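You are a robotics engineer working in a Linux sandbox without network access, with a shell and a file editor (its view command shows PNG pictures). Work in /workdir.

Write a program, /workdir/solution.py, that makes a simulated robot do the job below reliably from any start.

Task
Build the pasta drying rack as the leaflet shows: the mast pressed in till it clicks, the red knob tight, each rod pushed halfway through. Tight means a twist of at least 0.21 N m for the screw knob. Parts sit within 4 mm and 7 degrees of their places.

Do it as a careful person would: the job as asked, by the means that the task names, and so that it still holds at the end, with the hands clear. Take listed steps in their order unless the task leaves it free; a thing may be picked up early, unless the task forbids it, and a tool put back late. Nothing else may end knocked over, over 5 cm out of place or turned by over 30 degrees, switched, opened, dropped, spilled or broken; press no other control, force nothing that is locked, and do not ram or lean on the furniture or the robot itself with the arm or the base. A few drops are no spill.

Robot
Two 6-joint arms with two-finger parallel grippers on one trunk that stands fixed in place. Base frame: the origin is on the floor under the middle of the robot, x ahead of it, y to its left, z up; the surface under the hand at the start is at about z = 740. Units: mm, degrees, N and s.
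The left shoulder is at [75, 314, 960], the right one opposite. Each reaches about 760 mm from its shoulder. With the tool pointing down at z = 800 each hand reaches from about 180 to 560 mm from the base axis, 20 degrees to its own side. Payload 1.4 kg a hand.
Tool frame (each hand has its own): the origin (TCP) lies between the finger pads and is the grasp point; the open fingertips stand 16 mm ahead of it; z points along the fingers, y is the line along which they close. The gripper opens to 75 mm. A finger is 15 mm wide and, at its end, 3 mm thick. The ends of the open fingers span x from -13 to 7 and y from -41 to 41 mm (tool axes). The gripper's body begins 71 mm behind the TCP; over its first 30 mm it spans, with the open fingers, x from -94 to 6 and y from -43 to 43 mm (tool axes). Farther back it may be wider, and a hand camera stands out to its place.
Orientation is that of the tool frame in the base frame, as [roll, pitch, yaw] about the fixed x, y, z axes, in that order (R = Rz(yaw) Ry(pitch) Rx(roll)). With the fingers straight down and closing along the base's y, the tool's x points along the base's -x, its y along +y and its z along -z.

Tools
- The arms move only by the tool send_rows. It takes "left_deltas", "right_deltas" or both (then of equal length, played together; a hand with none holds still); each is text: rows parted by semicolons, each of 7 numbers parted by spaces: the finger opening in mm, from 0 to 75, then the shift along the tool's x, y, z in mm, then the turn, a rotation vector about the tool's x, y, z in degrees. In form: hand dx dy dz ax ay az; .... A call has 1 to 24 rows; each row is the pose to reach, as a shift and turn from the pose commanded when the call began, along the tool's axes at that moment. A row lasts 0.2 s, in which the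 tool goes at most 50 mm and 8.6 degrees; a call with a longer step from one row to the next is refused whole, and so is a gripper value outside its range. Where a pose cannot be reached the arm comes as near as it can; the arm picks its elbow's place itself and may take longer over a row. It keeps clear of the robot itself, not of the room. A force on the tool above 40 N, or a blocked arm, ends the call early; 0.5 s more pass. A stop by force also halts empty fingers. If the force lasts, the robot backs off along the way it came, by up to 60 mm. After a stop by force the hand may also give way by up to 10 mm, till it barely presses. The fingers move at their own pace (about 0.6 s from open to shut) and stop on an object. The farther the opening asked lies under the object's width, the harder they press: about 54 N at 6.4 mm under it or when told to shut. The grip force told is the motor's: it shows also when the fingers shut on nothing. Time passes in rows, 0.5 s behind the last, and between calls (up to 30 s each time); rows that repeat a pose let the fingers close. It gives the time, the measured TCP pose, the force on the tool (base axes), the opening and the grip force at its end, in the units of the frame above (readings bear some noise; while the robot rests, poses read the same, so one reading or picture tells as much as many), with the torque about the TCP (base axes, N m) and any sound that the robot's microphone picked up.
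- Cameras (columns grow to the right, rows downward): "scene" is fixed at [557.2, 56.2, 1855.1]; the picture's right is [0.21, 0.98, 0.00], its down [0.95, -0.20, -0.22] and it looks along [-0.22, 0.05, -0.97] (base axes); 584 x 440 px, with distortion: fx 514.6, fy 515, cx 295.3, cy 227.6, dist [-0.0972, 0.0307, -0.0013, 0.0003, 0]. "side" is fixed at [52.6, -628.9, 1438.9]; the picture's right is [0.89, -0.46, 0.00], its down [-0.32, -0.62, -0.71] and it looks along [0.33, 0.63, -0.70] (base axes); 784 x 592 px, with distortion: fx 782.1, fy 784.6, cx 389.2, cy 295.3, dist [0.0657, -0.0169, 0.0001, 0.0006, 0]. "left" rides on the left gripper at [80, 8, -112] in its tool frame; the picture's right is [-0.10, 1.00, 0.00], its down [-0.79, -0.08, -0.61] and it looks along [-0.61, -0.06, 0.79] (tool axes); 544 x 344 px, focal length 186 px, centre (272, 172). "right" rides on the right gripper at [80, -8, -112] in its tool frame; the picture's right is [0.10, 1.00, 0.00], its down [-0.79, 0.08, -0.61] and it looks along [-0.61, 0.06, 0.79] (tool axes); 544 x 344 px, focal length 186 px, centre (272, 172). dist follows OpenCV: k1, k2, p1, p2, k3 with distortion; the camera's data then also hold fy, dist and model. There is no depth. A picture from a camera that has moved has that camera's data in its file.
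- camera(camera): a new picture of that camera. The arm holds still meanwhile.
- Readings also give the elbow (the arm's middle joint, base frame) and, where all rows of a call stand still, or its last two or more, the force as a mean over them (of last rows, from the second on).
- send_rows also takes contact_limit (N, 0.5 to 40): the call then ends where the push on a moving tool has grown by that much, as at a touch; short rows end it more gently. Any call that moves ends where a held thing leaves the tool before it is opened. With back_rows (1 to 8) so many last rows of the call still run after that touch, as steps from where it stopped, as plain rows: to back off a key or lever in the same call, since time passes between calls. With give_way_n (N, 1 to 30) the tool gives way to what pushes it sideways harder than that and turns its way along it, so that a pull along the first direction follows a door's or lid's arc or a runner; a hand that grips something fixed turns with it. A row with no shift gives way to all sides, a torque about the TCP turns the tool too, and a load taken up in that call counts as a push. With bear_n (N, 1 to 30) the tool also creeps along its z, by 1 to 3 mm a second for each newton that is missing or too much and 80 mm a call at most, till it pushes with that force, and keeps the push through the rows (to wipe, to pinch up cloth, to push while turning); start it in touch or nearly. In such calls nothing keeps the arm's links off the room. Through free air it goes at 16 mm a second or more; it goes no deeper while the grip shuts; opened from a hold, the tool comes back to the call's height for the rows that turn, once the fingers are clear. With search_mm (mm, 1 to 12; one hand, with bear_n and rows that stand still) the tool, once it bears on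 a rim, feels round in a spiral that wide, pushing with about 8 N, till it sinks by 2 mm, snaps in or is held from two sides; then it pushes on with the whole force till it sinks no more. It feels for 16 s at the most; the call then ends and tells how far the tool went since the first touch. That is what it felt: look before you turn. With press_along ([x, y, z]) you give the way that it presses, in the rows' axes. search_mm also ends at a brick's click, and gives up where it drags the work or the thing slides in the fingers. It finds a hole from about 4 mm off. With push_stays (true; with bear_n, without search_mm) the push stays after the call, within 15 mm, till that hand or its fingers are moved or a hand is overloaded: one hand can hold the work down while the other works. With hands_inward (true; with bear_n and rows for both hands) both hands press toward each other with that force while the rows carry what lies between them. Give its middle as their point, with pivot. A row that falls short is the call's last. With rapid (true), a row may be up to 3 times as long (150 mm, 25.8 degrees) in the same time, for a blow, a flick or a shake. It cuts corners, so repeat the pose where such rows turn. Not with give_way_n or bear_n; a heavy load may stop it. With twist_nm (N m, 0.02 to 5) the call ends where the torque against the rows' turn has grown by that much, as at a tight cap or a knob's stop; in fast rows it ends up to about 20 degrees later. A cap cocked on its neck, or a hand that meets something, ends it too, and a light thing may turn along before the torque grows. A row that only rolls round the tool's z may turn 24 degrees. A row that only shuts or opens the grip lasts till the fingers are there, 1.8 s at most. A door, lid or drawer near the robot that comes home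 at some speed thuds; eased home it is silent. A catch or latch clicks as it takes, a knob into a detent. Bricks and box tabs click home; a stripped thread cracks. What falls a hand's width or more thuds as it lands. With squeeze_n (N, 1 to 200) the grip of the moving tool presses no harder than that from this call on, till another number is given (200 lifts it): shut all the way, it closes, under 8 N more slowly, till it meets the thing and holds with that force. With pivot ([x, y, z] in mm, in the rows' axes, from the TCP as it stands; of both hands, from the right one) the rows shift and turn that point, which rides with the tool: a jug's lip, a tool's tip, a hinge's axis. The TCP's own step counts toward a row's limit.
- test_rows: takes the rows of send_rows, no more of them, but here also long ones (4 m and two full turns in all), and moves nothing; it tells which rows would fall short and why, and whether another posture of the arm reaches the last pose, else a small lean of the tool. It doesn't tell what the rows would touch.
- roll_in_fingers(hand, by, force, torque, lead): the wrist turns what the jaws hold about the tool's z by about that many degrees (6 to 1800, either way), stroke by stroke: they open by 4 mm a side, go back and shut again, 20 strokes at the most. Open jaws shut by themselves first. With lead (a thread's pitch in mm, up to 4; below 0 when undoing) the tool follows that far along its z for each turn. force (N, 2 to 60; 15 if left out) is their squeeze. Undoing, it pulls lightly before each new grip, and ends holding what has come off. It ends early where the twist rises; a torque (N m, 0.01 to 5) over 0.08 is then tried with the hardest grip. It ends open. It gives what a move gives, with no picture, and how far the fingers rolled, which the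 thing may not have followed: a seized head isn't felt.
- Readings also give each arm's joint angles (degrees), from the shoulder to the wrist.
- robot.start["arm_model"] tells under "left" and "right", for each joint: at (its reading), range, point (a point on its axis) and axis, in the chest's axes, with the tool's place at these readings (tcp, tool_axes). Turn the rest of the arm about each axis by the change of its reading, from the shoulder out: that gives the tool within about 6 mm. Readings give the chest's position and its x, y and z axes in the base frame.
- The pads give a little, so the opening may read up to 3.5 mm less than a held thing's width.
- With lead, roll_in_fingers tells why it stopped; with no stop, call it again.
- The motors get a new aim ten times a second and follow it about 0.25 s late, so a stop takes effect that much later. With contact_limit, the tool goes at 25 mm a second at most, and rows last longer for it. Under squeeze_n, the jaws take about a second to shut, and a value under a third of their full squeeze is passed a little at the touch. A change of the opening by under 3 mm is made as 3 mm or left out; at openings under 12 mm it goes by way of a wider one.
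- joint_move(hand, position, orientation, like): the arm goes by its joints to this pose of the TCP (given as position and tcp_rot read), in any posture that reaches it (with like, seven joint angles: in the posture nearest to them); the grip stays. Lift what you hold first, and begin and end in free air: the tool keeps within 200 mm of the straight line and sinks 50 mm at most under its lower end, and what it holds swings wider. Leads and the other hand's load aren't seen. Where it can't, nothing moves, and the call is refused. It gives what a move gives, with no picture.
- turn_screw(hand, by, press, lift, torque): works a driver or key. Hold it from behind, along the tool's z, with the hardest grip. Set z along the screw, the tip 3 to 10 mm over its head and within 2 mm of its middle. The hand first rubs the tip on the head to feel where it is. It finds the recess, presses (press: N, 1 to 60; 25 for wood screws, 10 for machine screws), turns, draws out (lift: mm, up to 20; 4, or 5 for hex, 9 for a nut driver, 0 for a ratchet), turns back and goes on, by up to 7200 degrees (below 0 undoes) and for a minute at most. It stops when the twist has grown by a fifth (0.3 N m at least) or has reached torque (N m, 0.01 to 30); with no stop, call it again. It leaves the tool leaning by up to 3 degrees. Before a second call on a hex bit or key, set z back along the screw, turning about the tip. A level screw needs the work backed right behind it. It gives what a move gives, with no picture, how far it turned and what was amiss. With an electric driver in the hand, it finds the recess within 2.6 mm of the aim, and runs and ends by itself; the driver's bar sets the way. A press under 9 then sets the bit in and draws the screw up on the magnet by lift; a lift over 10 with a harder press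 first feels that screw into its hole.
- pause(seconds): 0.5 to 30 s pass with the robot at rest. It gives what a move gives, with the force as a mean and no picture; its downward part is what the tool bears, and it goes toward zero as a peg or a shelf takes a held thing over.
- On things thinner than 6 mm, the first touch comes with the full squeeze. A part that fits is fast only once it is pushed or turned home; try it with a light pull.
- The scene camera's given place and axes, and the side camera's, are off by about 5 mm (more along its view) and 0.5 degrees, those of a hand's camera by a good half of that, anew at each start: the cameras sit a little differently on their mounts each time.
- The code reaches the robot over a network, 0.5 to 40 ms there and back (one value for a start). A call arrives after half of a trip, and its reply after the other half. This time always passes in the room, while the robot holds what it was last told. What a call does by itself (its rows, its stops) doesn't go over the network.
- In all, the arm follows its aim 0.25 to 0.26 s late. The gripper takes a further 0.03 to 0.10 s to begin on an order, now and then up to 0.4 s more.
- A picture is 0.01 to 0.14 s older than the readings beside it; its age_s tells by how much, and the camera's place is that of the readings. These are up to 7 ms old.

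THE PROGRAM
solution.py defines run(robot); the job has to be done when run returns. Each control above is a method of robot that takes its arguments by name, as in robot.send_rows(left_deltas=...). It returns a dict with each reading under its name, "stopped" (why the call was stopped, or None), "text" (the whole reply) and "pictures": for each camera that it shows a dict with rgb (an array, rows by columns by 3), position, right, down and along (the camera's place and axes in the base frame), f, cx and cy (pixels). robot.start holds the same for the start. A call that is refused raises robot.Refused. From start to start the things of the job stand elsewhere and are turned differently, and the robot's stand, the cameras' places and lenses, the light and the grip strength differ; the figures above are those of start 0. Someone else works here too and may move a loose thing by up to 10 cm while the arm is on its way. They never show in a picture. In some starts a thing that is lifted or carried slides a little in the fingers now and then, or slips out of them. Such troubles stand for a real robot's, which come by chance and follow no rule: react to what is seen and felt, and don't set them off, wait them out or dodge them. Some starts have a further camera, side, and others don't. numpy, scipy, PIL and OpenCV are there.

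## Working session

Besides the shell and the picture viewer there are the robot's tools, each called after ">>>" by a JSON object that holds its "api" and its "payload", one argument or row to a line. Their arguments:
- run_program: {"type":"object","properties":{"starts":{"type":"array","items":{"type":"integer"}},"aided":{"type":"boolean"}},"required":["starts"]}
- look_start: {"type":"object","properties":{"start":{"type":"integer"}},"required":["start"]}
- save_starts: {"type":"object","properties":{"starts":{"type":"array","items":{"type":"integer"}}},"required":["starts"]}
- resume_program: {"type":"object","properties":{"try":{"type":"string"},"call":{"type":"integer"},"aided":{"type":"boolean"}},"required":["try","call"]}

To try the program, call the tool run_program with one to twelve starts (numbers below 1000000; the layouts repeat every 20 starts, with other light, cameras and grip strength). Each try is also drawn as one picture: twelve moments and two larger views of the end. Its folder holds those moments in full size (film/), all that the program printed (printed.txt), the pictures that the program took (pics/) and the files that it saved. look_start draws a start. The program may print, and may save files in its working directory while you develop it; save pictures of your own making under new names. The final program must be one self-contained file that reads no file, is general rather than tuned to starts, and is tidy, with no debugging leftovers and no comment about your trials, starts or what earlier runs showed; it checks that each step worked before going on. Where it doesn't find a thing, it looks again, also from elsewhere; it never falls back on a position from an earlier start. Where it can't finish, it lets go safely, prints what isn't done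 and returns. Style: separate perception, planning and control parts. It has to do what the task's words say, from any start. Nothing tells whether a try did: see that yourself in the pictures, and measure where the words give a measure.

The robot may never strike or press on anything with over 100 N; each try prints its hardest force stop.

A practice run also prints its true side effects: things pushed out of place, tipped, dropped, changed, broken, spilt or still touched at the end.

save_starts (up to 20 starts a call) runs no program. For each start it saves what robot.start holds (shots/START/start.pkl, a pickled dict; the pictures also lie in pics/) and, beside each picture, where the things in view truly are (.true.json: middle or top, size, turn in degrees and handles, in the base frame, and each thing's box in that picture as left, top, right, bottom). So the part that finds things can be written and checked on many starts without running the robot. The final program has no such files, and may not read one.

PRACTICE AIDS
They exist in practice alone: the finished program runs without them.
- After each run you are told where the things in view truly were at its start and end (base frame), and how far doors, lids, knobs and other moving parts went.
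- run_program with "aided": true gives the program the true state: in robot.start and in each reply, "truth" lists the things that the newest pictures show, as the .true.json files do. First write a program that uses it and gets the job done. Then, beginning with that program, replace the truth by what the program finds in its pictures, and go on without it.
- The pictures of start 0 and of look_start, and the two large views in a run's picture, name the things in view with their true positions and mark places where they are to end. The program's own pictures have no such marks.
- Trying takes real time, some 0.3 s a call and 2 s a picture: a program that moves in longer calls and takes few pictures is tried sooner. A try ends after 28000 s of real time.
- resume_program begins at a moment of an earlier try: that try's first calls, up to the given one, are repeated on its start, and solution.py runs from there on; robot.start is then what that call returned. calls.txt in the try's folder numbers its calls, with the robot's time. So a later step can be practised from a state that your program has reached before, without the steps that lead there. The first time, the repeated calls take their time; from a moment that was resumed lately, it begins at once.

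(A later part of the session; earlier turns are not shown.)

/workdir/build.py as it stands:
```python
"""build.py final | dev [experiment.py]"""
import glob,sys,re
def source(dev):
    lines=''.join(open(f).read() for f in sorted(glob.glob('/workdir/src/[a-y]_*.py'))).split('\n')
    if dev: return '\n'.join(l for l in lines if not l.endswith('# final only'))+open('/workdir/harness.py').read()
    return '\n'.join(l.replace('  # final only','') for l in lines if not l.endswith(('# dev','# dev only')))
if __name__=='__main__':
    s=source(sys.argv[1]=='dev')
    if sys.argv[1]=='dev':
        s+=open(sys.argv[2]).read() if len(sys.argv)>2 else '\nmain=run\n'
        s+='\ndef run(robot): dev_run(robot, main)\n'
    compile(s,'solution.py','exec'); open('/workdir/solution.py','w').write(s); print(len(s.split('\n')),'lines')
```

```bash
cd /workdir; wc -l src/*.py harness.py dev.py build.py tmp/e4.py; cat src/a_geometry.py src/b_parts.py
```

```text
   176 src/a_geometry.py
   157 src/b_parts.py
   181 src/c_arm.py
   395 src/d_vision.py
   180 src/e_finder.py
   131 src/f_room.py
   192 src/g_grasps.py
   171 src/h_control.py
   109 src/i_bench.py
   190 src/j_skills.py
    59 harness.py
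    34 dev.py
    12 build.py
    26 tmp/e4.py
  2013 total
"""Builds the pasta drying rack with two soft arms, guided by the hand cameras."""
import collections
import copy
import functools
import itertools

import cv2
import numpy as np
from scipy.sparse.csgraph import dijkstra
from scipy.spatial import ConvexHull
from scipy.spatial.transform import Rotation

cv2.setNumThreads(1)

# =====================================================================================
# Geometry: poses are 4 x 4 matrices, lengths are mm and angles degrees
# =====================================================================================

EX, EY, EZ = np.eye(3)


def unit(v):
    v = np.asarray(v, float)
    return v / (np.linalg.norm(v, axis=-1, keepdims=True) + 1e-12)


def cross(a, b):
    a, b = np.asarray(a), np.asarray(b)
    return np.stack([a[..., 1] * b[..., 2] - a[..., 2] * b[..., 1], a[..., 2] * b[..., 0] - a[..., 0] * b[..., 2],
                     a[..., 0] * b[..., 1] - a[..., 1] * b[..., 0]], -1)


def shift(x=0.0, y=0.0, z=0.0):
    pose = np.eye(4)
    pose[:3, 3] = x, y, z
    return pose


def turn(rotvec):
    """The pose that turns by a rotation vector."""
    x, y, z = np.radians(rotvec)
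    angle = np.sqrt(x * x + y * y + z * z) + 1e-12
    k = np.array([[0, -z, y], [z, 0, -x], [-y, x, 0]]) / angle
    pose = np.eye(4)
    pose[:3, :3] += np.sin(angle) * k + (1 - np.cos(angle)) * k @ k
    return pose


def rot_x(angle):
    return turn((angle, 0, 0))


def rot_y(angle):
    return turn((0, angle, 0))


def rot_z(angle):
    return turn((0, 0, angle))


def frame(origin, x, y, z):
    pose = np.eye(4)
    pose[:3] = np.column_stack([x, y, z, origin])
    return pose


def inverse(pose):
    return np.linalg.inv(pose)


def place(pose, points):
    return np.asarray(points) @ pose[:3, :3].T + pose[:3, 3]


def rotvec_of(pose):
    return Rotation.from_matrix(pose[:3, :3]).as_rotvec(degrees=True)


def difference(a, b):
    """Shift and turn (base axes, about the pose's own origin) that take pose b to pose a."""
    return np.r_[a[:3, 3] - b[:3, 3], rotvec_of(a[:3, :3] @ b[:3, :3].T)]


def nudged(pose, step):
    moved = pose.copy()
    moved[:3, :3] = turn(step[3:])[:3, :3] @ pose[:3, :3]
    moved[:3, 3] += step[:3]
    return moved


def stepped(step):
    """The pose that shifts by step[:3] and turns by step[3:]."""
    return nudged(np.eye(4), step)


def adjoint(pose):
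    """Takes a step in the pose's own axes to a twist (mm, radians) about the base frame's origin."""
    matrix = np.zeros((6, 6))
    matrix[:3, :3], matrix[3:, 3:] = pose[:3, :3], np.radians(pose[:3, :3])
    matrix[:3, 3:] = cross(pose[:3, 3], matrix[3:, 3:].T).T
    return matrix


def blend(a, b, share):
    return nudged(a, difference(b, a) * share)


def heading(vector):
    return np.degrees(np.arctan2(vector[1], vector[0]))


def wrapped(angle, period=360.0):
    return (angle + period / 2) % period - period / 2


def angle_between(a, b):
    return np.degrees(np.arccos(np.clip(unit(a) @ unit(b), -1, 1)))


class Solid:
    """A convex solid, as corner points and as face planes."""

    def __init__(self, corners):
        self.corners = np.asarray(corners, float)
        self.planes = np.unique(np.round(ConvexHull(self.corners).equations, 5), axis=0)
        self.middle = (self.corners.min(0) + self.corners.max(0)) / 2
        self.radius = np.linalg.norm(self.corners - self.middle, axis=1).max()

    def clearance(self, points):
        """About how far points lie outside (below 0: inside)."""
        return (points @ self.planes[:, :3].T + self.planes[:, 3]).max(-1)

    def entry(self, eye, points, grow=0.0):
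        """The share of the way from eye to each point at which the solid begins (inf: never)."""
        height = self.planes[:, :3] @ eye + self.planes[:, 3] - grow
        slope = (points - eye) @ self.planes[:, :3].T
        share = -height / np.where(np.abs(slope) < 1e-9, 1e-9, slope)
        first = np.where(slope <= -1e-9, share, -np.inf).max(1)
        last = np.where(slope > -1e-9, share, np.inf).min(1)
        return np.where((first < last) & (last > 0), first, np.inf)


def box(x, y, z):
    return Solid(list(itertools.product(x, y, z)))


def drum(radius, z, sides=12, x=0.0):
    ring = np.radians(np.arange(sides) * 360 / sides)
    return Solid([(x + radius * np.cos(a), radius * np.sin(a), h) for a in ring for h in z])


class Frame:
    """Something with a pose, which stands in the room or rides on a parent frame."""

    def __init__(self, offset, parent=None):
        self.offset, self.parent, self.slot = offset, parent, None

    @property
    def pose(self):
        return self.offset if self.parent is None else self.parent.pose @ self.offset

    def rides_on(self, other):
        return self.parent is not None and (self.parent is other or self.parent.rides_on(other))

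    def twists(self, count):
        """How the frame moves with each of the estimator's unknowns."""
        twists = np.zeros((6, count)) if self.parent is None else self.parent.twists(count)
        if self.slot is not None:
            twists[:, self.slot] += self.own_twists()
        return twists

    def own_twists(self):
        return adjoint(self.pose)

    def correct(self, step):
        self.offset = self.offset @ stepped(step)


# =====================================================================================
# The parts: each has its origin in the middle of its bottom face and z along its axis
# =====================================================================================

WOOD, BROWN, RED, MARBLE, STEEL, BLACK, MAT = range(7)
TABLE_Z = 740.0


class Shape:
    """Solids, for hiding and for clearance, and edge samples, for fitting to pictures.

    A sample is a point on the core line of a rounded edge, with the line's direction, the rounding's
    radius and the normals of the two faces that meet. The limb of a cylinder has side = 1 or -1.
    """

    def __init__(self, material):
        self.material = material
        self.solids = []
        self._rows = []

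    def _sample(self, point, along, radius, face_a, face_b, side=0, inner=False, material=None):
        self._rows.append([*point, *along, *face_a, *face_b, radius, side, inner,
                           self.material if material is None else material])

    def add_box(self, x, y, z, rounding=0.5, spacing=3.0, top=True, bottom=True):
        self.solids.append(box(x, y, z))
        span = np.array([x, y, z], float)
        for k in range(3):
            i, j = (k + 1) % 3, (k + 2) % 3
            length = span[k, 1] - span[k, 0] - 4
            count = int(np.clip(length / spacing, 2, 24))
            for end_i, end_j in itertools.product((0, 1), repeat=2):
                a, b = np.eye(3)[i] * (2 * end_i - 1), np.eye(3)[j] * (2 * end_j - 1)
                if (a[2] + b[2] > 0 and not top) or (a[2] + b[2] < 0 and not bottom):
                    continue
                for n in range(count):
                    point = np.zeros(3)
                    point[[i, j, k]] = span[i, end_i], span[j, end_j], span[k, 0] + 2 + length * (n + 0.5) / count
                    self._sample(point - rounding * (a + b), np.eye(3)[k], rounding, a, b)
        return self

    def add_drum(self, radius, z, rounding=0.6, count=32, spacing=3.0, top=True, bottom=True, material=None):
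        self.solids.append(drum(radius, z))
        steps = int(np.clip((z[1] - z[0] - 3) / spacing, 1, 50))
        for n, side in itertools.product(range(steps), (1, -1)):
            height = z[0] + 1.5 + (z[1] - z[0] - 3) * (n + 0.5) / steps
            self._sample((0, 0, height), EZ, radius, EX, EX, side, material=material)
        for height, up, wanted in ((z[0], -EZ, bottom), (z[1], EZ, top)):
            for a in np.radians(np.arange(count) * 360 / count) if wanted else ():
                out = np.array([np.cos(a), np.sin(a), 0])
                self._sample(out * (radius - rounding) + EZ * height - up * rounding, cross(EZ, out), rounding, out, up,
                             material=material)
        return self

    def add_solid(self, solid):
        self.solids.append(solid)
        return self

    def add_square_hole(self, width, height, up):
        for out, n in itertools.product((EX, EY, -EX, -EY), np.linspace(-0.32, 0.32, 4)):
            along = cross(EZ, out)
            self._sample((out / 2 + along * n) * width + EZ * height, along, 0, up, -out, inner=True)
        return self

    def add_round_hole(self, middle, radius, normal, count=12):
        u = unit(cross(normal, (0.6, 0.0, 0.8)))
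        for a in np.radians(np.arange(count) * 360 / count):
            out = u * np.cos(a) + cross(normal, u) * np.sin(a)
            self._sample(np.asarray(middle) + out * radius, cross(normal, out), 0, normal, -out, inner=True)
        return self

    def done(self):
        rows = np.array(self._rows, float).reshape(-1, 16)
        self.point, self.along, self.face_a, self.face_b = (rows[:, k:k + 3] for k in (0, 3, 6, 9))
        self.radius, self.side = rows[:, 12], rows[:, 13]
        self.inner, self.materials = rows[:, 14] > 0, rows[:, 15].astype(int)
        self.corners = np.vstack([solid.corners for solid in self.solids])
        self.middle = (self.corners.min(0) + self.corners.max(0)) / 2
        self.size = np.ptp(self.corners, axis=0)
        return self


def both(half):
    return -half, half


BLOCK_HEIGHT, SPACER_HEIGHT, COLLAR_HEIGHT, KNOB_HEIGHT, FOOT_HEIGHT = 24.0, 26.0, 9.0, 26.0, 30.0
BLOCK_LENGTH = {"short block": 84.0, "medium block": 112.0, "long block": 140.0}
TENON, SHOULDER, SHAFT_TOP, MAST_LENGTH = 22.0, 172.0, 295.0, 317.0
ROD_LENGTH, ROD_HOLE_INSET = 260.0, 14.0


def block_shape(length):
    shape = Shape(WOOD).add_box(both(length / 2), both(18), (0, BLOCK_HEIGHT))
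    shape.add_square_hole(17.5, BLOCK_HEIGHT, EZ).add_square_hole(17.5, 0, -EZ)
    for end, side in itertools.product((1, -1), repeat=2):
        shape.add_round_hole((end * (length / 2 - ROD_HOLE_INSET), side * 18, BLOCK_HEIGHT / 2), 5.7, side * EY)
    return shape.done()


SHAPES = {name: block_shape(length) for name, length in BLOCK_LENGTH.items()}
SHAPES.update({
    "foot": Shape(MARBLE).add_box(both(70), both(70), (0, FOOT_HEIGHT), 1.5).add_square_hole(23, FOOT_HEIGHT, EZ).done(),
    "mast": Shape(WOOD).add_box(both(10), both(10), (0, TENON), top=False)
    .add_box(both(14), both(14), (TENON, SHOULDER)).add_box(both(8), both(8), (SHOULDER, SHAFT_TOP), bottom=False)
    .add_drum(3.3, (SHAFT_TOP, MAST_LENGTH), count=8, bottom=False, material=STEEL).done(),
    "spacer": Shape(BROWN).add_box(both(14), both(14), (0, SPACER_HEIGHT))
    .add_square_hole(17.5, SPACER_HEIGHT, EZ).add_square_hole(17.5, 0, -EZ).done(),
    "collar": Shape(BROWN).add_drum(20, (0, COLLAR_HEIGHT), count=40)
    .add_round_hole((0, 0, COLLAR_HEIGHT), 4.4, EZ).add_round_hole((0, 0, 0), 4.4, -EZ).done(),
    "knob": Shape(RED).add_drum(11, (0, 7), top=False).add_drum(16, (7, 21))
    .add_drum(14, (21, KNOB_HEIGHT), bottom=False).done(),
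    "rod": Shape(WOOD).add_drum(5, (0, ROD_LENGTH), 1.0, count=10).done(),
    "rod rest": Shape(BROWN).add_box(both(108), (72, 88), (0, 12)).add_box(both(108), (-88, -72), (0, 12))
    .add_box(both(8), both(72), (0, 4)).done(),
    "leaflet": Shape(MARBLE).add_box((0, 2), both(212), (0, 300))
    .add_solid(Solid([(x, y, z) for x, z in ((3, 2), (3, 260), (164, 95)) for y in both(210)])).done(),
})
KIT = ["foot", "mast", *BLOCK_LENGTH, "spacer", "spacer", "collar", "knob"] + ["rod"] * 6


class Lie:
    """A way for a part to lie: its pose from the place on the table under its middle."""

    def __init__(self, kind, tipped=(0, 0, 0), period=180.0, lift=0.0, usual=True):
        corners = place(turn(tipped), SHAPES[kind].corners)
        low, high = corners.min(0), corners.max(0)
        self.kind, self.period, self.usual, self.size = kind, period, usual, high - low
        self.pose = shift(*-(low + high)[:2] / 2, lift - low[2]) @ turn(tipped)
        self.heights = TABLE_Z + lift + self.size[2] * np.array([0, 0.5, 1])

    def at(self, x, y, yaw):
        return shift(x, y, TABLE_Z) @ rot_z(yaw) @ self.pose


LIES = [Lie("foot", period=90), Lie("mast", (0, 90, 0), 360), Lie("rod", (0, 90, 0), lift=12),
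        Lie("spacer", period=90), Lie("collar", period=0), Lie("knob", period=0),
        *(Lie(kind) for kind in BLOCK_LENGTH), *(Lie(kind, (90, 0, 0), usual=False) for kind in BLOCK_LENGTH),
        Lie("rod", (0, 90, 0), usual=False), Lie("spacer", (0, 90, 0), usual=False),
        Lie("knob", (0, 180, 0), 0, usual=False), Lie("knob", (0, 90, 0), 360, usual=False)]


class Body(Frame):
    """A shape at a pose."""

    def __init__(self, kind, offset, parent=None, shape=None):
        super().__init__(offset, parent)
        self.kind, self.shape = kind, shape or SHAPES[kind]

    @property
    def middle(self):
        return place(self.pose, self.shape.middle)

    def at(self, pose):
        return Body(self.kind, pose, shape=self.shape)
```

```bash
cd /workdir; cat src/c_arm.py src/d_vision.py
```

```text
# =====================================================================================
# The arms: kinematics, their errors, and the room that they take up
# =====================================================================================

SHOULDERS = {"left": shift(60, 300, 960), "right": shift(60, -300, 960)}
JOINT_AXES = (2, 1, 1, 1, 0, 2)
JOINT_PLACES = np.array([(0, 0, 0), (20, 0, 0), (0, 0, 264), (-60, 0, 245), (0, 0, 74), (0, 0, 0)], float)
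TOOL_PLACE = np.array([44.0, 0.0, 166.3])
JOINT_RANGES = np.array([(-148, 173), (-88, 118), (2, 175), (-88, 88), (-88, 88), (-118, 118)], float)
JOINT_STIFFNESS = np.radians([80, 80, 80, 10, 10, 10])
JOINT_FRICTION = np.array([0.45, 1.1, 0.8, 0.8, 0.65, 0.6])
MAX_OPENING, STRAIGHT_ELBOW = 75.0, -8.0


def links(angles):
    """The poses of the six links and of the tool, from the shoulder, for any number of postures."""
    radians = np.radians(angles)
    poses = np.tile(np.eye(4), radians.shape[:-1] + (7, 1, 1))
    poses[..., :6, :3, 3], poses[..., 6, :3, 3] = JOINT_PLACES, TOOL_PLACE
    cos, sin = np.cos(radians), np.sin(radians)
    for k, axis in enumerate(JOINT_AXES):
        i, j = (axis + 1) % 3, (axis + 2) % 3
        poses[..., k, i, i] = poses[..., k, j, j] = cos[..., k]
        poses[..., k, j, i], poses[..., k, i, j] = sin[..., k], -sin[..., k]
    for k in range(1, 7):
        poses[..., k, :, :] = poses[..., k - 1, :, :] @ poses[..., k, :, :]
    return poses


def joint_lines(poses):
    """A point on each joint's axis, and the axis, from the links' poses."""
    return poses[..., :6, :3, 3], np.stack([poses[..., k, :3, axis] for k, axis in enumerate(JOINT_AXES)], -2)


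def posture(tool):
    """The joint angles for tool poses given from the shoulder; nan where they are out of reach."""
    axes = tool[..., :3, :3]
    wrist = tool[..., :3, 3] - axes @ TOOL_PLACE
    swing = np.arctan2(wrist[..., 1], wrist[..., 0])
    cos, sin = np.cos(swing)[..., None], np.sin(swing)[..., None]
    ahead, aside = cos * axes[..., 0, :] + sin * axes[..., 1, :], cos * axes[..., 1, :] - sin * axes[..., 0, :]
    pitch = (np.arctan2(ahead[..., 2], axes[..., 2, 2]) + 1) % (2 * np.pi) - 1
    out = np.hypot(wrist[..., 0], wrist[..., 1]) - JOINT_PLACES[1, 0] - JOINT_PLACES[4, 2] * np.sin(pitch)
    up = wrist[..., 2] - JOINT_PLACES[4, 2] * np.cos(pitch)
    upper, fore = np.linalg.norm(JOINT_PLACES[2:4], axis=1)
    cosine = (out ** 2 + up ** 2 - upper ** 2 - fore ** 2) / (2 * upper * fore)
    bend = np.arccos(np.where(np.abs(cosine) < 1, cosine, np.nan))
    lean = np.arctan2(out, up) - np.arctan2(fore * np.sin(bend), upper + fore * np.cos(bend))
    elbow = bend - np.arctan2(JOINT_PLACES[3, 0], JOINT_PLACES[3, 2])
    return np.degrees(np.stack([swing, lean, elbow, pitch - lean - elbow, -np.arcsin(np.clip(aside[..., 2], -1, 1)),
                                np.arctan2(aside[..., 0], aside[..., 1])], -1))


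def weight_torques(angles):
    """About what torque (N m) the arm's own weight puts on each joint."""
    poses = links(angles)
    points, axes = joint_lines(poses)
    torques = np.zeros(np.shape(angles))
    for link, middle, mass in ((1, (0, 0, 132), 1.3), (2, (-30, 0, 122), 1.0), (3, (0, 0, 74), 0.8), (5, (0, 0, 80), 0.7)):
        arms = (poses[..., link, :3, :] @ (*middle, 1))[..., None, :] - points
        torques[..., :link + 1] += (cross(arms, EZ * -9.81e-3 * mass) * axes).sum(-1)[..., :link + 1]
    return torques


class Hand(Frame):
    """The true tool frame. A joint lies off its motor by a fixed offset, by sag, by play and by a passing rest."""

    USUAL_ERRORS = np.array([(0, 0, 0, 0, 0, 0), (0, 0.03, 0.05, 0.35, 0.5, 0), (0.15, 0, 0, 0.08, 0.12, 0.1), (0,) * 6])
    ERROR_SIGMA = np.array([(1.5, 2, 2, 3, 3, 3), (0.01, 0.1, 0.15, 0.3, 0.4, 0.01), (0.05, 0.01, 0.01, 0.05, 0.07, 0.06),
                            (0.06, 0.09, 0.09, 0.13, 0.12, 0.1)])

    def __init__(self, side):
        super().__init__(np.eye(4), Frame(SHOULDERS[side]))
        self.side, self.errors, self.trail, self.opening = side, self.USUAL_ERRORS, np.zeros(6), MAX_OPENING
        self.set_motors(np.zeros(6))

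    def _causes(self, motors):
        torques = weight_torques(motors)
        return np.stack([np.ones_like(torques), torques, np.clip(self.trail + 10 * torques, -1, 1), np.ones_like(torques)], -2)

    def set_motors(self, motors):
        self.motors, self.causes = motors, self._causes(motors)
        self.correct(np.zeros(self.errors.size))

    def correct(self, step):
        self.errors = self.errors + step.reshape(self.errors.shape)
        self.angles = self.motors + (self.errors * self.causes).sum(0)
        self.offset = links(self.angles)[6]

    def jacobian(self, angles, point):
        """How a point on the tool shifts (mm) and how the tool turns (degrees) for a degree of each joint."""
        points, axes = joint_lines(self.parent.pose @ links(angles))
        return np.hstack([cross(np.radians(axes), point - points), axes]).T

    def own_twists(self):
        twists = self.jacobian(self.angles, np.zeros(3))
        twists[3:] = np.radians(twists[3:])
        return np.hstack([twists * cause for cause in self.causes])

    def motors_for(self, angles):
        return angles - (self.errors * self._causes(angles - self.errors[0])).sum(-2)

    def angles_for(self, poses):
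        return posture(inverse(self.parent.pose) @ poses)

    def pose_at(self, angles):
        return self.parent.pose @ links(angles)[..., 6, :, :]

    def leeway(self, angles):
        """How many degrees the tightest joint has left; far below 0 for what is out of reach."""
        motors = angles - self.errors[0]
        spare = np.minimum(motors - JOINT_RANGES[:, 0], JOINT_RANGES[:, 1] - motors)
        spare[..., 2] = np.minimum(spare[..., 2], (motors[..., 2] - STRAIGHT_ELBOW) / 2)
        return np.nan_to_num(spare.min(-1), nan=-99.0)


def chain(start, end, count):
    """A row of balls (x, y, z, radius)."""
    return np.linspace(start, end, count)


def finger_balls(side, opening):
    """Balls along the rims of a finger, which is a wedge that flares toward the tool's -x."""
    rims = np.vstack([chain((3.2, 2, 13.2, 2.8), (-5.5, 2, 13.2, 2.8), 3),
                      chain((3, 2.2, 8, 3), (2, 4.5, -16, 5), 5), chain((1, 8, -27, 8), (-3, 15, -54, 15), 3),
                      chain((-10, 2.2, 9, 3), (-32, 4.5, -18, 5), 7), chain((-42, 8, -32, 8), (-62, 15, -54, 13), 3),
                      [(-6, 3, -2, 4), (-14, 5, -18, 7), (-20, 11, -38, 13), (-32, 15, -56, 15),
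                       (-78, 8, -58, 10), (-78, 22, -58, 10), (-89, 8, -60, 8), (-89, 22, -60, 8)]])
    return rims * (1, side, 1, 1) + (0, side * opening / 2, 0, 0)


def tool_balls(side, opening):
    """The first FINGER_BALLS of them are the fingers."""
    lens = 8 if side == "left" else -8
    plate = [(x, y, -80, 13) for x in (-83, -63, -44, -24, -4) for y in (-36, -18, 0, 18, 36)]
    racks = [(x, y * (opening / 2 + 20), -72, 14) for x in (-72, -44, -16, -4) for y in (1, -1)]
    return np.vstack([finger_balls(1, opening), finger_balls(-1, opening), plate, racks, [(-82, 0, -106, 19)],
                      chain((-44, 0, -108, 32), (-44, 0, -178, 33), 4), chain((-5, lens, -121, 8), (70, lens, -121, 8), 6),
                      [(87, lens, -121, 17)]])


FINGER_BALLS = 2 * len(finger_balls(1, 0))
LINK_BALLS = {1: chain((0, 0, 40, 46), (0, 0, 264, 48), 6),
              2: np.vstack([[(-45, 0, 15, 54)], chain((-60, 0, 55, 42), (-60, 0, 245, 45), 6)]),
              3: np.array([(-45, 0, 74, 37), (-70, 0, 74, 37), (-35, 0, 25, 44)], float)}


def arm_balls(hand, angles, opening, load=()):
    """The balls of the tool, then of its load, then of the links: middles for each posture, and radii."""
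    poses = hand.parent.pose @ links(angles)
    groups = [(6, np.vstack([tool_balls(hand.side, opening), np.reshape(load, (-1, 4))])), *LINK_BALLS.items()]
    middles = [balls[:, :3] @ np.swapaxes(poses[..., k, :3, :3], -1, -2) + poses[..., k, None, :3, 3] for k, balls in groups]
    return np.concatenate(middles, -2), np.concatenate([balls[:, 3] for _, balls in groups])


@functools.lru_cache(32)
def tool_shape(opening):
    tool = Shape(BLACK).add_solid(box((-94, 6), both(max(45, opening / 2 + 33)), (-92, -66)))
    tool.add_solid(drum(30, (-200, -92), 8, -44)).add_solid(box((-94, -70), both(16), (-118, -92)))
    tool.add_solid(box((-15, 75), both(13), (-128, -116))).add_solid(box((88, 106), both(20), (-137, -106)))
    outlines = ([(6, 16, 3), (-9, 16, 3), (6, -20, 10), (-38, -20, 10)], [(6, -20, 10), (-38, -20, 10), (7, -40, 20), (-62, -40, 20)],
                [(7, -40, 20), (-62, -40, 20), (7, -54, 31), (-94, -54, 31), (7, -66, 31), (-94, -66, 31)])
    for side, outline in itertools.product((1, -1), outlines):
        tool.add_solid(Solid([(x, side * (opening / 2 + y), z) for x, z, thick in outline for y in (0, thick)]))
    return tool


def arm_bodies(hand, angles=None, opening=None):
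    """The arm as solids: as it is, or as it would be."""
    poses, tool = hand.parent.pose @ links(hand.angles if angles is None else angles), tool_shape(round(opening or hand.opening))
    bodies = [Body("hand", np.eye(4), hand, tool) if angles is None else Body("hand", poses[6], shape=tool)]
    return bodies + [Body("link", poses[k], shape=shape) for k, shape in LINK_SHAPES.items()]


LINK_SHAPES = {1: Shape(BLACK).add_solid(drum(44, (-115, 300), 8)), 2: Shape(BLACK).add_solid(drum(46, (-20, 280), 8, -55)),
               3: Shape(BLACK).add_solid(box((-100, -10), both(34), (0, 108)))}
STAND = Body("stand", np.eye(4), shape=Shape(BLACK).add_solid(box((-80, 170), both(425), (792, 850)))
             .add_solid(box((-85, -15), both(35), (850, 1400))).add_solid(box((-170, 60), both(120), (1400, 1650)))
             .add_solid(box((18, 102), (258, 342), (850, 995))).add_solid(box((18, 102), (-342, -258), (850, 995))))


# =====================================================================================
# Perception: pictures, edges and the fitting of poses to them
# =====================================================================================

MAT_TINT = np.array([-0.185, 0.185])
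OUTLINE_BIAS = 0.15


def ramp(value, low, high):
    return np.clip((value - low) / (high - low), 0, 1)


def tints(rgb):
    """Log ratios red/green and green/blue, and log brightness."""
    logs = np.log(cv2.GaussianBlur(rgb, (0, 0), 0.7) + 4)
    return logs[..., 0] - logs[..., 1], logs[..., 1] - logs[..., 2], logs.mean(-1)


def colour_cast(rgb):
    """A camera's colour cast, taken from the green table top."""
    red, yellow, light = tints(np.asarray(rgb, np.float32))
    green = (yellow - red > 0.26) & (red < -0.06) & (yellow < 0.4) & (light > 3.8)
    return np.median([red[green], yellow[green]], axis=1) - MAT_TINT if green.sum() > 2000 else np.zeros(2)


def given_pose(data):
    axes = Rotation.from_matrix(np.column_stack([data["right"], data["down"], data["along"]])).as_matrix()
    return frame(data["position"], *axes.T)


class Picture:
    """A picture with its lens. Its pose has x to the right, y down and z along the view."""

    def __init__(self, camera, data, cast=(0.0, 0.0)):
        self.camera, self.pose = camera, camera.pose
        self.focal = np.array([data["f"], data.get("fy", data["f"])], float)
        self.centre = np.array([data["cx"], data["cy"]], float) - 0.5
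        self.dist = np.asarray(data.get("dist", np.zeros(5)), float)
        self.rgb = np.asarray(data["rgb"], np.float32)
        self.size = np.array(self.rgb.shape[1::-1])
        red, yellow, self.light = tints(self.rgb)
        self.red, self.yellow = red - np.float32(cast[0]), yellow - np.float32(cast[1])
        self.screens = []
        self._maps = {}

    def frozen(self):
        """The picture with a camera that no fit moves."""
        picture = copy.copy(self)
        picture.camera, picture.screens = Frame(self.pose), [body.at(body.pose) for body in self.screens]
        return picture

    def bare(self):
        picture = copy.copy(self)
        picture.screens = []
        return picture

    def likeness(self, material, blur=0.0):
        """Per pixel, from 0 to 1: how much it looks like the material."""
        if (material, blur) not in self._maps:
            red, yellow, light = self.red, self.yellow, self.light
            if blur:
                like = cv2.GaussianBlur(self.likeness(material), (0, 0), blur)
            elif material == WOOD:
                like = (ramp(red, -0.03, 0.05) * ramp(red + yellow, 0.2, 0.33) * ramp(red - 0.25 * yellow, 0.2, 0.13)
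                        * ramp(light, 2.9, 3.4))
            elif material == BROWN:
                like = (ramp(red, 0.04, 0.18) * ramp(red - 0.25 * yellow + 0.12 * (4.2 - light), 0.06, 0.15)
                        * ramp(red - yellow, 0.42, 0.25) * ramp(light, 5.0, 4.7))
                fringe = cv2.dilate(cv2.blur(like, (2, 2)), np.ones((5, 5))) * ramp(red, -0.06, 0.04) * ramp(light, 5.0, 4.7)
                like = np.maximum(like, fringe)
            elif material == RED:
                like = ramp(red - 0.6 * yellow, 0.15, 0.4)
            elif material == MARBLE:
                like = ramp(yellow - red, 0.27, 0.15) * ramp(red + yellow, 0.33, 0.2) * ramp(light, 4.1, 4.6)
            elif material == BLACK:
                like = ramp(np.hypot(red, yellow), 0.2, 0.1) * ramp(light, 4.75, 4.4)
            elif material == MAT:
                like = ramp(red, -0.04, -0.11) * ramp(yellow - red, 0.12, 0.24)
            else:
                like = np.full(red.shape, 0.5)
            self._maps[material, blur] = like.astype(np.float32)
        return self._maps[material, blur]

    def pixels(self, local):
        xy = local[..., :2] / np.maximum(local[..., 2:], 1e-3)
        if self.dist.any():
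            k1, k2, p1, p2, k3 = self.dist
            x, y = np.clip(xy[..., 0], -3, 3), np.clip(xy[..., 1], -3, 3)
            r2 = x * x + y * y
            s = np.minimum(r2, 1.2)
            gain = 1 + s * (k1 + s * (k2 + s * k3))
            xy = np.stack([x * gain + 2 * p1 * x * y + p2 * (r2 + 2 * x * x),
                           y * gain + p1 * (r2 + 2 * y * y) + 2 * p2 * x * y], -1)
        return np.clip(xy * self.focal + self.centre, -3e3, 3e3)

    def project(self, points):
        """Pixels of points, and whether they lie in the picture."""
        local = (points - self.pose[:3, 3]) @ self.pose[:3, :3]
        pixels = self.pixels(local)
        return pixels, (local[..., 2] > 15) & ((pixels > 3) & (pixels < self.size - 4)).all(-1)

    def slopes(self, points):
        """Pixels of points, and their change for a millimetre along each base axis."""
        pixels = self.project(points[:, None] + np.vstack([np.zeros(3), np.eye(3) * 0.01]))[0]
        return pixels[:, 0], (pixels[:, 1:] - pixels[:, :1]) * 100

    def rays(self, pixels):
        lens = np.array([[self.focal[0], 0, self.centre[0]], [0, self.focal[1], self.centre[1]], [0, 0, 1]])
        xy = cv2.undistortPoints(np.asarray(pixels, float).reshape(-1, 1, 2), lens, self.dist).reshape(-1, 2)
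< truncated lines 293-302 >
...DER_REPLICATE)


def hidden(eye, points, bodies, grow=-0.6):
    """Which points some body hides from the eye."""
    covered = np.zeros(len(points), bool)
    if not len(points):
        return covered
    ways = points - eye
    lengths = (ways * ways).sum(1)
    for body in bodies:
        pose = body.pose
        for solid in body.shape.solids:
            to_middle = place(pose, solid.middle) - eye
            along = ways @ to_middle
            share = np.clip(along / lengths, 0, 1)
            miss = share * (share * lengths - 2 * along) + to_middle @ to_middle
            near = np.flatnonzero((miss < (solid.radius + abs(grow)) ** 2) & ~covered)
            if len(near):
                back = inverse(pose)
                covered[near] = solid.entry(place(back, eye), place(back, points[near]), grow) < 1
    return covered


class Edges:
    """The edge samples of some bodies that a picture should show, and the edges that it does show near them."""

    def __init__(self, picture, bodies, others=()):
        self.picture, self.bodies = picture, list(bodies)
        columns = [np.concatenate(c) for c in zip(*(self._facing(k, body) for k, body in enumerate(self.bodies)))]
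        eye = picture.pose[:3, 3]
        keep = ~hidden(eye, columns[0], self.bodies + [b for b in others if b not in self.bodies])
        keep[keep] = ~hidden(eye, columns[0][keep], picture.screens, 1.5)
        points, self.local, along, out, self.outline, self.inner, self.material, self.owner = (c[keep] for c in columns)
        self.pixels, slopes = picture.slopes(points)
        tangent = unit(np.einsum("nk,nkd->nd", along, slopes))
        self.normal = tangent[:, ::-1] * (1, -1)
        self.normal *= np.sign(np.einsum("nk,nkd,nd->n", out, slopes, self.normal))[:, None]

    def _facing(self, number, body):
        shape, pose = body.shape, body.pose
        to_eye = unit(place(inverse(pose), self.picture.pose[:3, 3]) - shape.point)
        front_a, front_b = (to_eye * shape.face_a).sum(1), (to_eye * shape.face_b).sum(1)
        lesser, greater = np.minimum(front_a, front_b), np.maximum(front_a, front_b)
        corner, limb = unit(shape.face_a + shape.face_b), shape.side != 0
        out = unit(cross(shape.along, to_eye))
        out *= np.where(limb, shape.side, np.sign((out * corner).sum(1) + 1e-9))[:, None]
        crease = ~limb & ~shape.inner & (lesser > 0.15)
        outline = limb | (~shape.inner & (lesser < 0.02) & (greater > 0.02))
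        local = shape.point + np.where(crease[:, None], corner, out) * shape.radius[:, None]
        points = place(pose, local)
        use = (crease | outline | (shape.inner & (front_a > 0.3))) & (np.abs((to_eye * shape.along).sum(1)) < 0.97)
        use &= self.picture.project(points)[1]
        return (points[use], local[use], shape.along[use] @ pose[:3, :3].T, out[use] @ pose[:3, :3].T, outline[use],
                shape.inner[use], shape.materials[use], np.full(use.sum(), number))

    def __len__(self):
        return len(self.owner)

    def points(self):
        poses = np.array([body.pose for body in self.bodies])[self.owner]
        return np.einsum("nij,nj->ni", poses[:, :3, :3], self.local) + poses[:, :3, 3]

    def likeness(self, pixels, blur=0.0, chosen=slice(None)):
        """How much the picture looks like each sample's material at pixels[sample, :]."""
        like, materials = np.zeros(pixels.shape[:2], np.float32), self.material[chosen]
        for material in np.unique(materials):
            like[materials == material] = lookup(self.picture.likeness(material, blur), pixels[materials == material])
        return like

    def search(self, reach):
        """Notes the three likeliest edges within reach of each sample: their offsets and their merits."""
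        if not len(self):
            self.merit = self.found = np.zeros((0, 3))
            return
        steps = np.arange(-reach - 2.5, reach + 2.6, 0.5)
        line = self.pixels[:, None] + steps[:, None] * self.normal[:, None]
        aside = (self.normal[:, ::-1] * (0.8, -0.8))[:, None]
        colour = sum(lookup(self.picture.rgb, line + k * aside) for k in (-1, 0, 1)) / 3
        change = colour[:, 2:] + np.roll(colour, -1, 1)[:, 2:] * 0.5 - colour[:, :-2] - np.roll(colour, 1, 1)[:, :-2] * 0.5
        grey = change.mean(-1, keepdims=True)
        strength = np.sqrt(grey[..., 0] ** 2 + 1.5 * ((change - grey) ** 2).sum(-1))
        like = self.likeness(line)
        before, here, after = strength[:, 3:-5], strength[:, 4:-4], strength[:, 5:-3]
        inside, outside = np.maximum(like[:, 2:-8], like[:, :-10]), np.minimum(like[:, 8:-2], like[:, 10:])
        fitting = np.where(self.outline[:, None], (0.08 + inside) * (1.08 - 0.75 * outside),
                           np.where(self.inner[:, None], 0.4 * inside, 0.5 * np.minimum(inside, outside)))
        fitting[self.material == STEEL] = 0.5
        contrast = here / (0.12 * colour.mean(-1)[:, 5:-5] + 6)
        merit = np.where((here >= before) & (here > after), fitting * contrast ** 2 / (1 + contrast ** 2), 0)
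        offset = steps[5:-5] + 0.25 * (after - before) / np.maximum(2 * here - before - after, 1e-3)
        best = np.argsort(-merit, axis=1)[:, :3]
        self.merit = np.take_along_axis(merit, best, 1)
        self.found = np.where(self.merit > 0, np.take_along_axis(offset, best, 1), 0)

    def misses(self, spread):
        """Per sample: its distance in pixels from its edge, the trust in that, and the distance's slope."""
        points = self.points()
        pixels, slopes = self.picture.slopes(points)
        gaps = (((pixels - self.pixels) * self.normal).sum(1) - OUTLINE_BIAS * self.outline)[:, None] - self.found
        odds = self.merit * np.exp(-0.5 * (gaps / spread) ** 2)
        total = odds.sum(1) + 1e-9
        trust = total / (total + 0.12) * (odds * self.merit).sum(1) / total
        return (odds * gaps).sum(1) / total, trust, np.einsum("nkd,nd->nk", slopes, self.normal), points



    def size(self, body):
        """How many pixels the body's samples span."""
        return np.ptp(self.pixels[self.owner == self.bodies.index(body)], axis=0).max()

    def support(self, body=None):
        """The share of the outline samples that lie on a fitting edge, and how many such samples there are."""
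        if not len(self) or body not in self.bodies + [None]:
            return 0.0, 0
        mine = self.outline & (self.material != STEEL)
        if body is not None:
            mine &= self.owner == self.bodies.index(body)
        return (self.misses(0.7)[1][mine] > 0.1).sum() / max(mine.sum(), 1), int(mine.sum())


class Estimator:
    """One joint Gaussian over the arms' errors, the cameras' places and the parts' poses."""

    EDGE_SIGMA = 0.6
    SHARED_SIGMA = np.array([0.12, 0.12, 0.2])

    def __init__(self):
        self.frames, self.covariance = [], np.zeros((0, 0))

    def add(self, frame, sigma):
        start, sigma = len(self.covariance), np.ravel(sigma)
        frame.slot = slice(start, start + len(sigma))
        self.frames.append(frame)
        self.covariance = np.pad(self.covariance, (0, len(sigma)))
        self.covariance[frame.slot, frame.slot] = np.diag(sigma ** 2)
        return frame

    def loosen(self, frame, sigma, axes=None):
        """Adds doubt: along and about the frame's own axes, or those of the pose that is given as axes."""
        change = np.eye(6) if axes is None else np.linalg.solve(adjoint(frame.pose), adjoint(axes))
        self.covariance[frame.slot, frame.slot] += (change * np.square(sigma)) @ change.T

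    def restart(self, frame, pose, sigma, parent=None, axes=None):
        """Forgets what was known of the frame and puts it at the pose."""
        if frame.slot is None:
            self.add(frame, np.zeros(6))
        frame.parent, frame.offset = parent, pose if parent is None else inverse(parent.pose) @ pose
        self.covariance[frame.slot], self.covariance[:, frame.slot] = 0, 0
        self.loosen(frame, sigma, axes)

    def fade(self, hand, travel):
        """The passing part of an arm's error is the less known, the farther its joints have gone."""
        kept, passing = np.exp(-travel / 15), slice(hand.slot.stop - 6, hand.slot.stop)
        self.covariance[passing] *= kept
        self.covariance[:, passing] *= kept
        self.covariance[passing, passing] += np.diag(hand.ERROR_SIGMA[-1] ** 2 * (1 - kept ** 2))
        hand.errors = hand.errors * np.array([1, 1, 1, kept])[:, None]

    def twists(self, frame, other=None):
        count = len(self.covariance)
        return frame.twists(count) - (0 if other is None else other.twists(count))

    def doubt(self, frame, other=None, axes=None):
        """The covariance of the frame's pose as seen from the other."""
        rows = np.linalg.solve(adjoint(frame.pose if axes is None else axes), self.twists(frame, other))
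        return rows @ self.covariance @ rows.T

    def hand_over(self, frame, parent):
        """From now on the frame rides on another parent."""
        change, pose = np.eye(len(self.covariance)), frame.pose
        change[frame.slot] = np.linalg.solve(adjoint(pose), self.twists(frame, parent))
        self.covariance = change @ self.covariance @ change.T
        frame.parent, frame.offset = parent, pose if parent is None else inverse(parent.pose) @ pose

    def assume(self, frame, pose, sigma, other=None, axes=None):
        """Takes in that the frame is at the pose, which rides on the other frame."""
        axes = pose if axes is None else axes
        rows = np.linalg.solve(adjoint(axes), self.twists(frame, other))
        miss = difference(inverse(axes) @ pose @ inverse(frame.pose) @ axes, np.eye(4))
        gain = np.linalg.solve(rows @ self.covariance @ rows.T + np.diag(np.square(sigma)), rows @ self.covariance).T
        self.correct(gain @ miss)
        self.covariance = self.covariance - gain @ rows @ self.covariance

    def correct(self, step):
        for frame in self.frames:
            frame.correct(step[frame.slot])

    def remember(self):
        return [dict(vars(frame)) for frame in self.frames], self.covariance.copy()

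    def recall(self, memory):
        for frame, state in zip(self.frames, memory[0]):
            vars(frame).update(state)
        self.covariance = memory[1].copy()

    def scatter(self, picture, bodies, others=(), blurs=(4.0, 2.5, 1.5), draws=400, caution=0.002):
        """A wide, coarse search by the colours on both sides of the outlines. Gives the step that it took."""
        rng = np.random.default_rng(0)
        gone = np.zeros(len(self.covariance))
        relative = np.vstack([self.twists(body, picture.camera) for body in bodies])
        values, vectors = np.linalg.eigh(relative @ self.covariance @ relative.T)
        modes = self.covariance @ relative.T @ vectors / np.sqrt(np.maximum(values, 1e-12))
        picture.pose = picture.camera.pose
        at = spread = None
        for blur in blurs:
            edges = Edges(picture, bodies, others)
            chosen = np.flatnonzero(edges.outline & (edges.material != STEEL))
            if len(chosen) < 6:
                break
            chosen = chosen[np.linspace(0, len(chosen) - 1, min(len(chosen), 160)).astype(int)]
            points = edges.points()[chosen]
            twists = (relative @ modes).reshape(len(bodies), 6, -1)[edges.owner[chosen]].transpose(0, 2, 1)
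            ways = (twists[..., :3] + cross(twists[..., 3:], points[:, None])) @ picture.pose[:3, :3]
            local = (points - picture.pose[:3, 3]) @ picture.pose[:3, :3]
            if at is None:
                seen = (ways[..., :2] - ways[..., 2:] * (local[:, :2] / local[:, 2:])[:, None]) / local[:, 2:, None]
                strongest = np.linalg.eigh(np.einsum("nid,njd->ij", seen, seen))[1][:, -6:]
                modes, ways = modes @ strongest, np.einsum("nid,ij->njd", ways, strongest)
                at, spread = np.zeros(6), np.eye(6) * 1.5
            across, best = edges.normal[chosen, None] * (blur + 0.5), np.zeros(6)
            for count in (draws, draws // 3):
                steps = best + rng.standard_normal((count, 6)) @ np.linalg.cholesky(spread).T
                steps[0] = best
                pixels = picture.pixels(local[:, None] + steps @ ways)
                scores = (edges.likeness(pixels - across, blur, chosen) - edges.likeness(pixels + across, blur, chosen)).mean(0)
                order = np.argsort(caution * ((at + steps) ** 2).sum(1) - scores)
                best = steps[order[0]]
                offsets = steps[order[:count // 16]] - best
                spread = 0.75 * offsets.T @ offsets / len(offsets) + 0.12 * spread
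            at, gone = at + best, gone + modes @ best
            self.correct(modes @ best)
            picture.pose = picture.camera.pose
        return gone

    def fit(self, pictures, bodies, others=(), reaches=(5, 3, 2), gone=0.0):
        """Moves cameras and bodies till the bodies' edges lie on those in the pictures. Gives each picture's edges."""
        prior = np.linalg.inv(self.covariance + 1e-8 * np.eye(len(self.covariance)))
        gone = gone + np.zeros(len(prior))
        for reach in reaches:
            self._follow(pictures)
            found = [Edges(picture, bodies, others) for picture in pictures]
            for edges in found:
                edges.search(reach)
            for spread in np.geomspace(0.5 * reach, max(0.2 * reach, 0.6), 3):
                matrix, pull = prior.copy(), -prior @ gone
                for edges in found:
                    self._weigh(edges, spread, matrix, pull)
                step = np.linalg.solve(matrix, pull)
                self.correct(step)
                self._follow(pictures)
                gone += step
        covariance = np.linalg.inv(matrix)
        self.covariance = (covariance + covariance.T) / 2
        return found

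    @staticmethod
    def _follow(pictures):
        for picture in pictures:
            picture.pose = picture.camera.pose

    def _weigh(self, edges, spread, matrix, pull):
        """Adds what the edges tell. Those of one body may share a small shift and swelling in the picture."""
        if not len(edges):
            return
        gaps, trust, slopes, points = edges.misses(spread)
        rows = np.column_stack([slopes, cross(points, slopes), edges.normal, edges.outline, gaps])
        weights, camera = trust / max(self.EDGE_SIGMA, spread) ** 2, self.twists(edges.picture.camera)
        for number in np.unique(edges.owner):
            mine = edges.owner == number
            sums = (rows[mine].T * weights[mine]) @ rows[mine]
            sums -= sums[:, 6:9] @ np.linalg.solve(sums[6:9, 6:9] + np.diag(self.SHARED_SIGMA ** -2), sums[6:9])
            twists = self.twists(edges.bodies[number]) - camera
            matrix += twists.T @ sums[:6, :6] @ twists
            pull -= twists.T @ sums[:6, 9]
```

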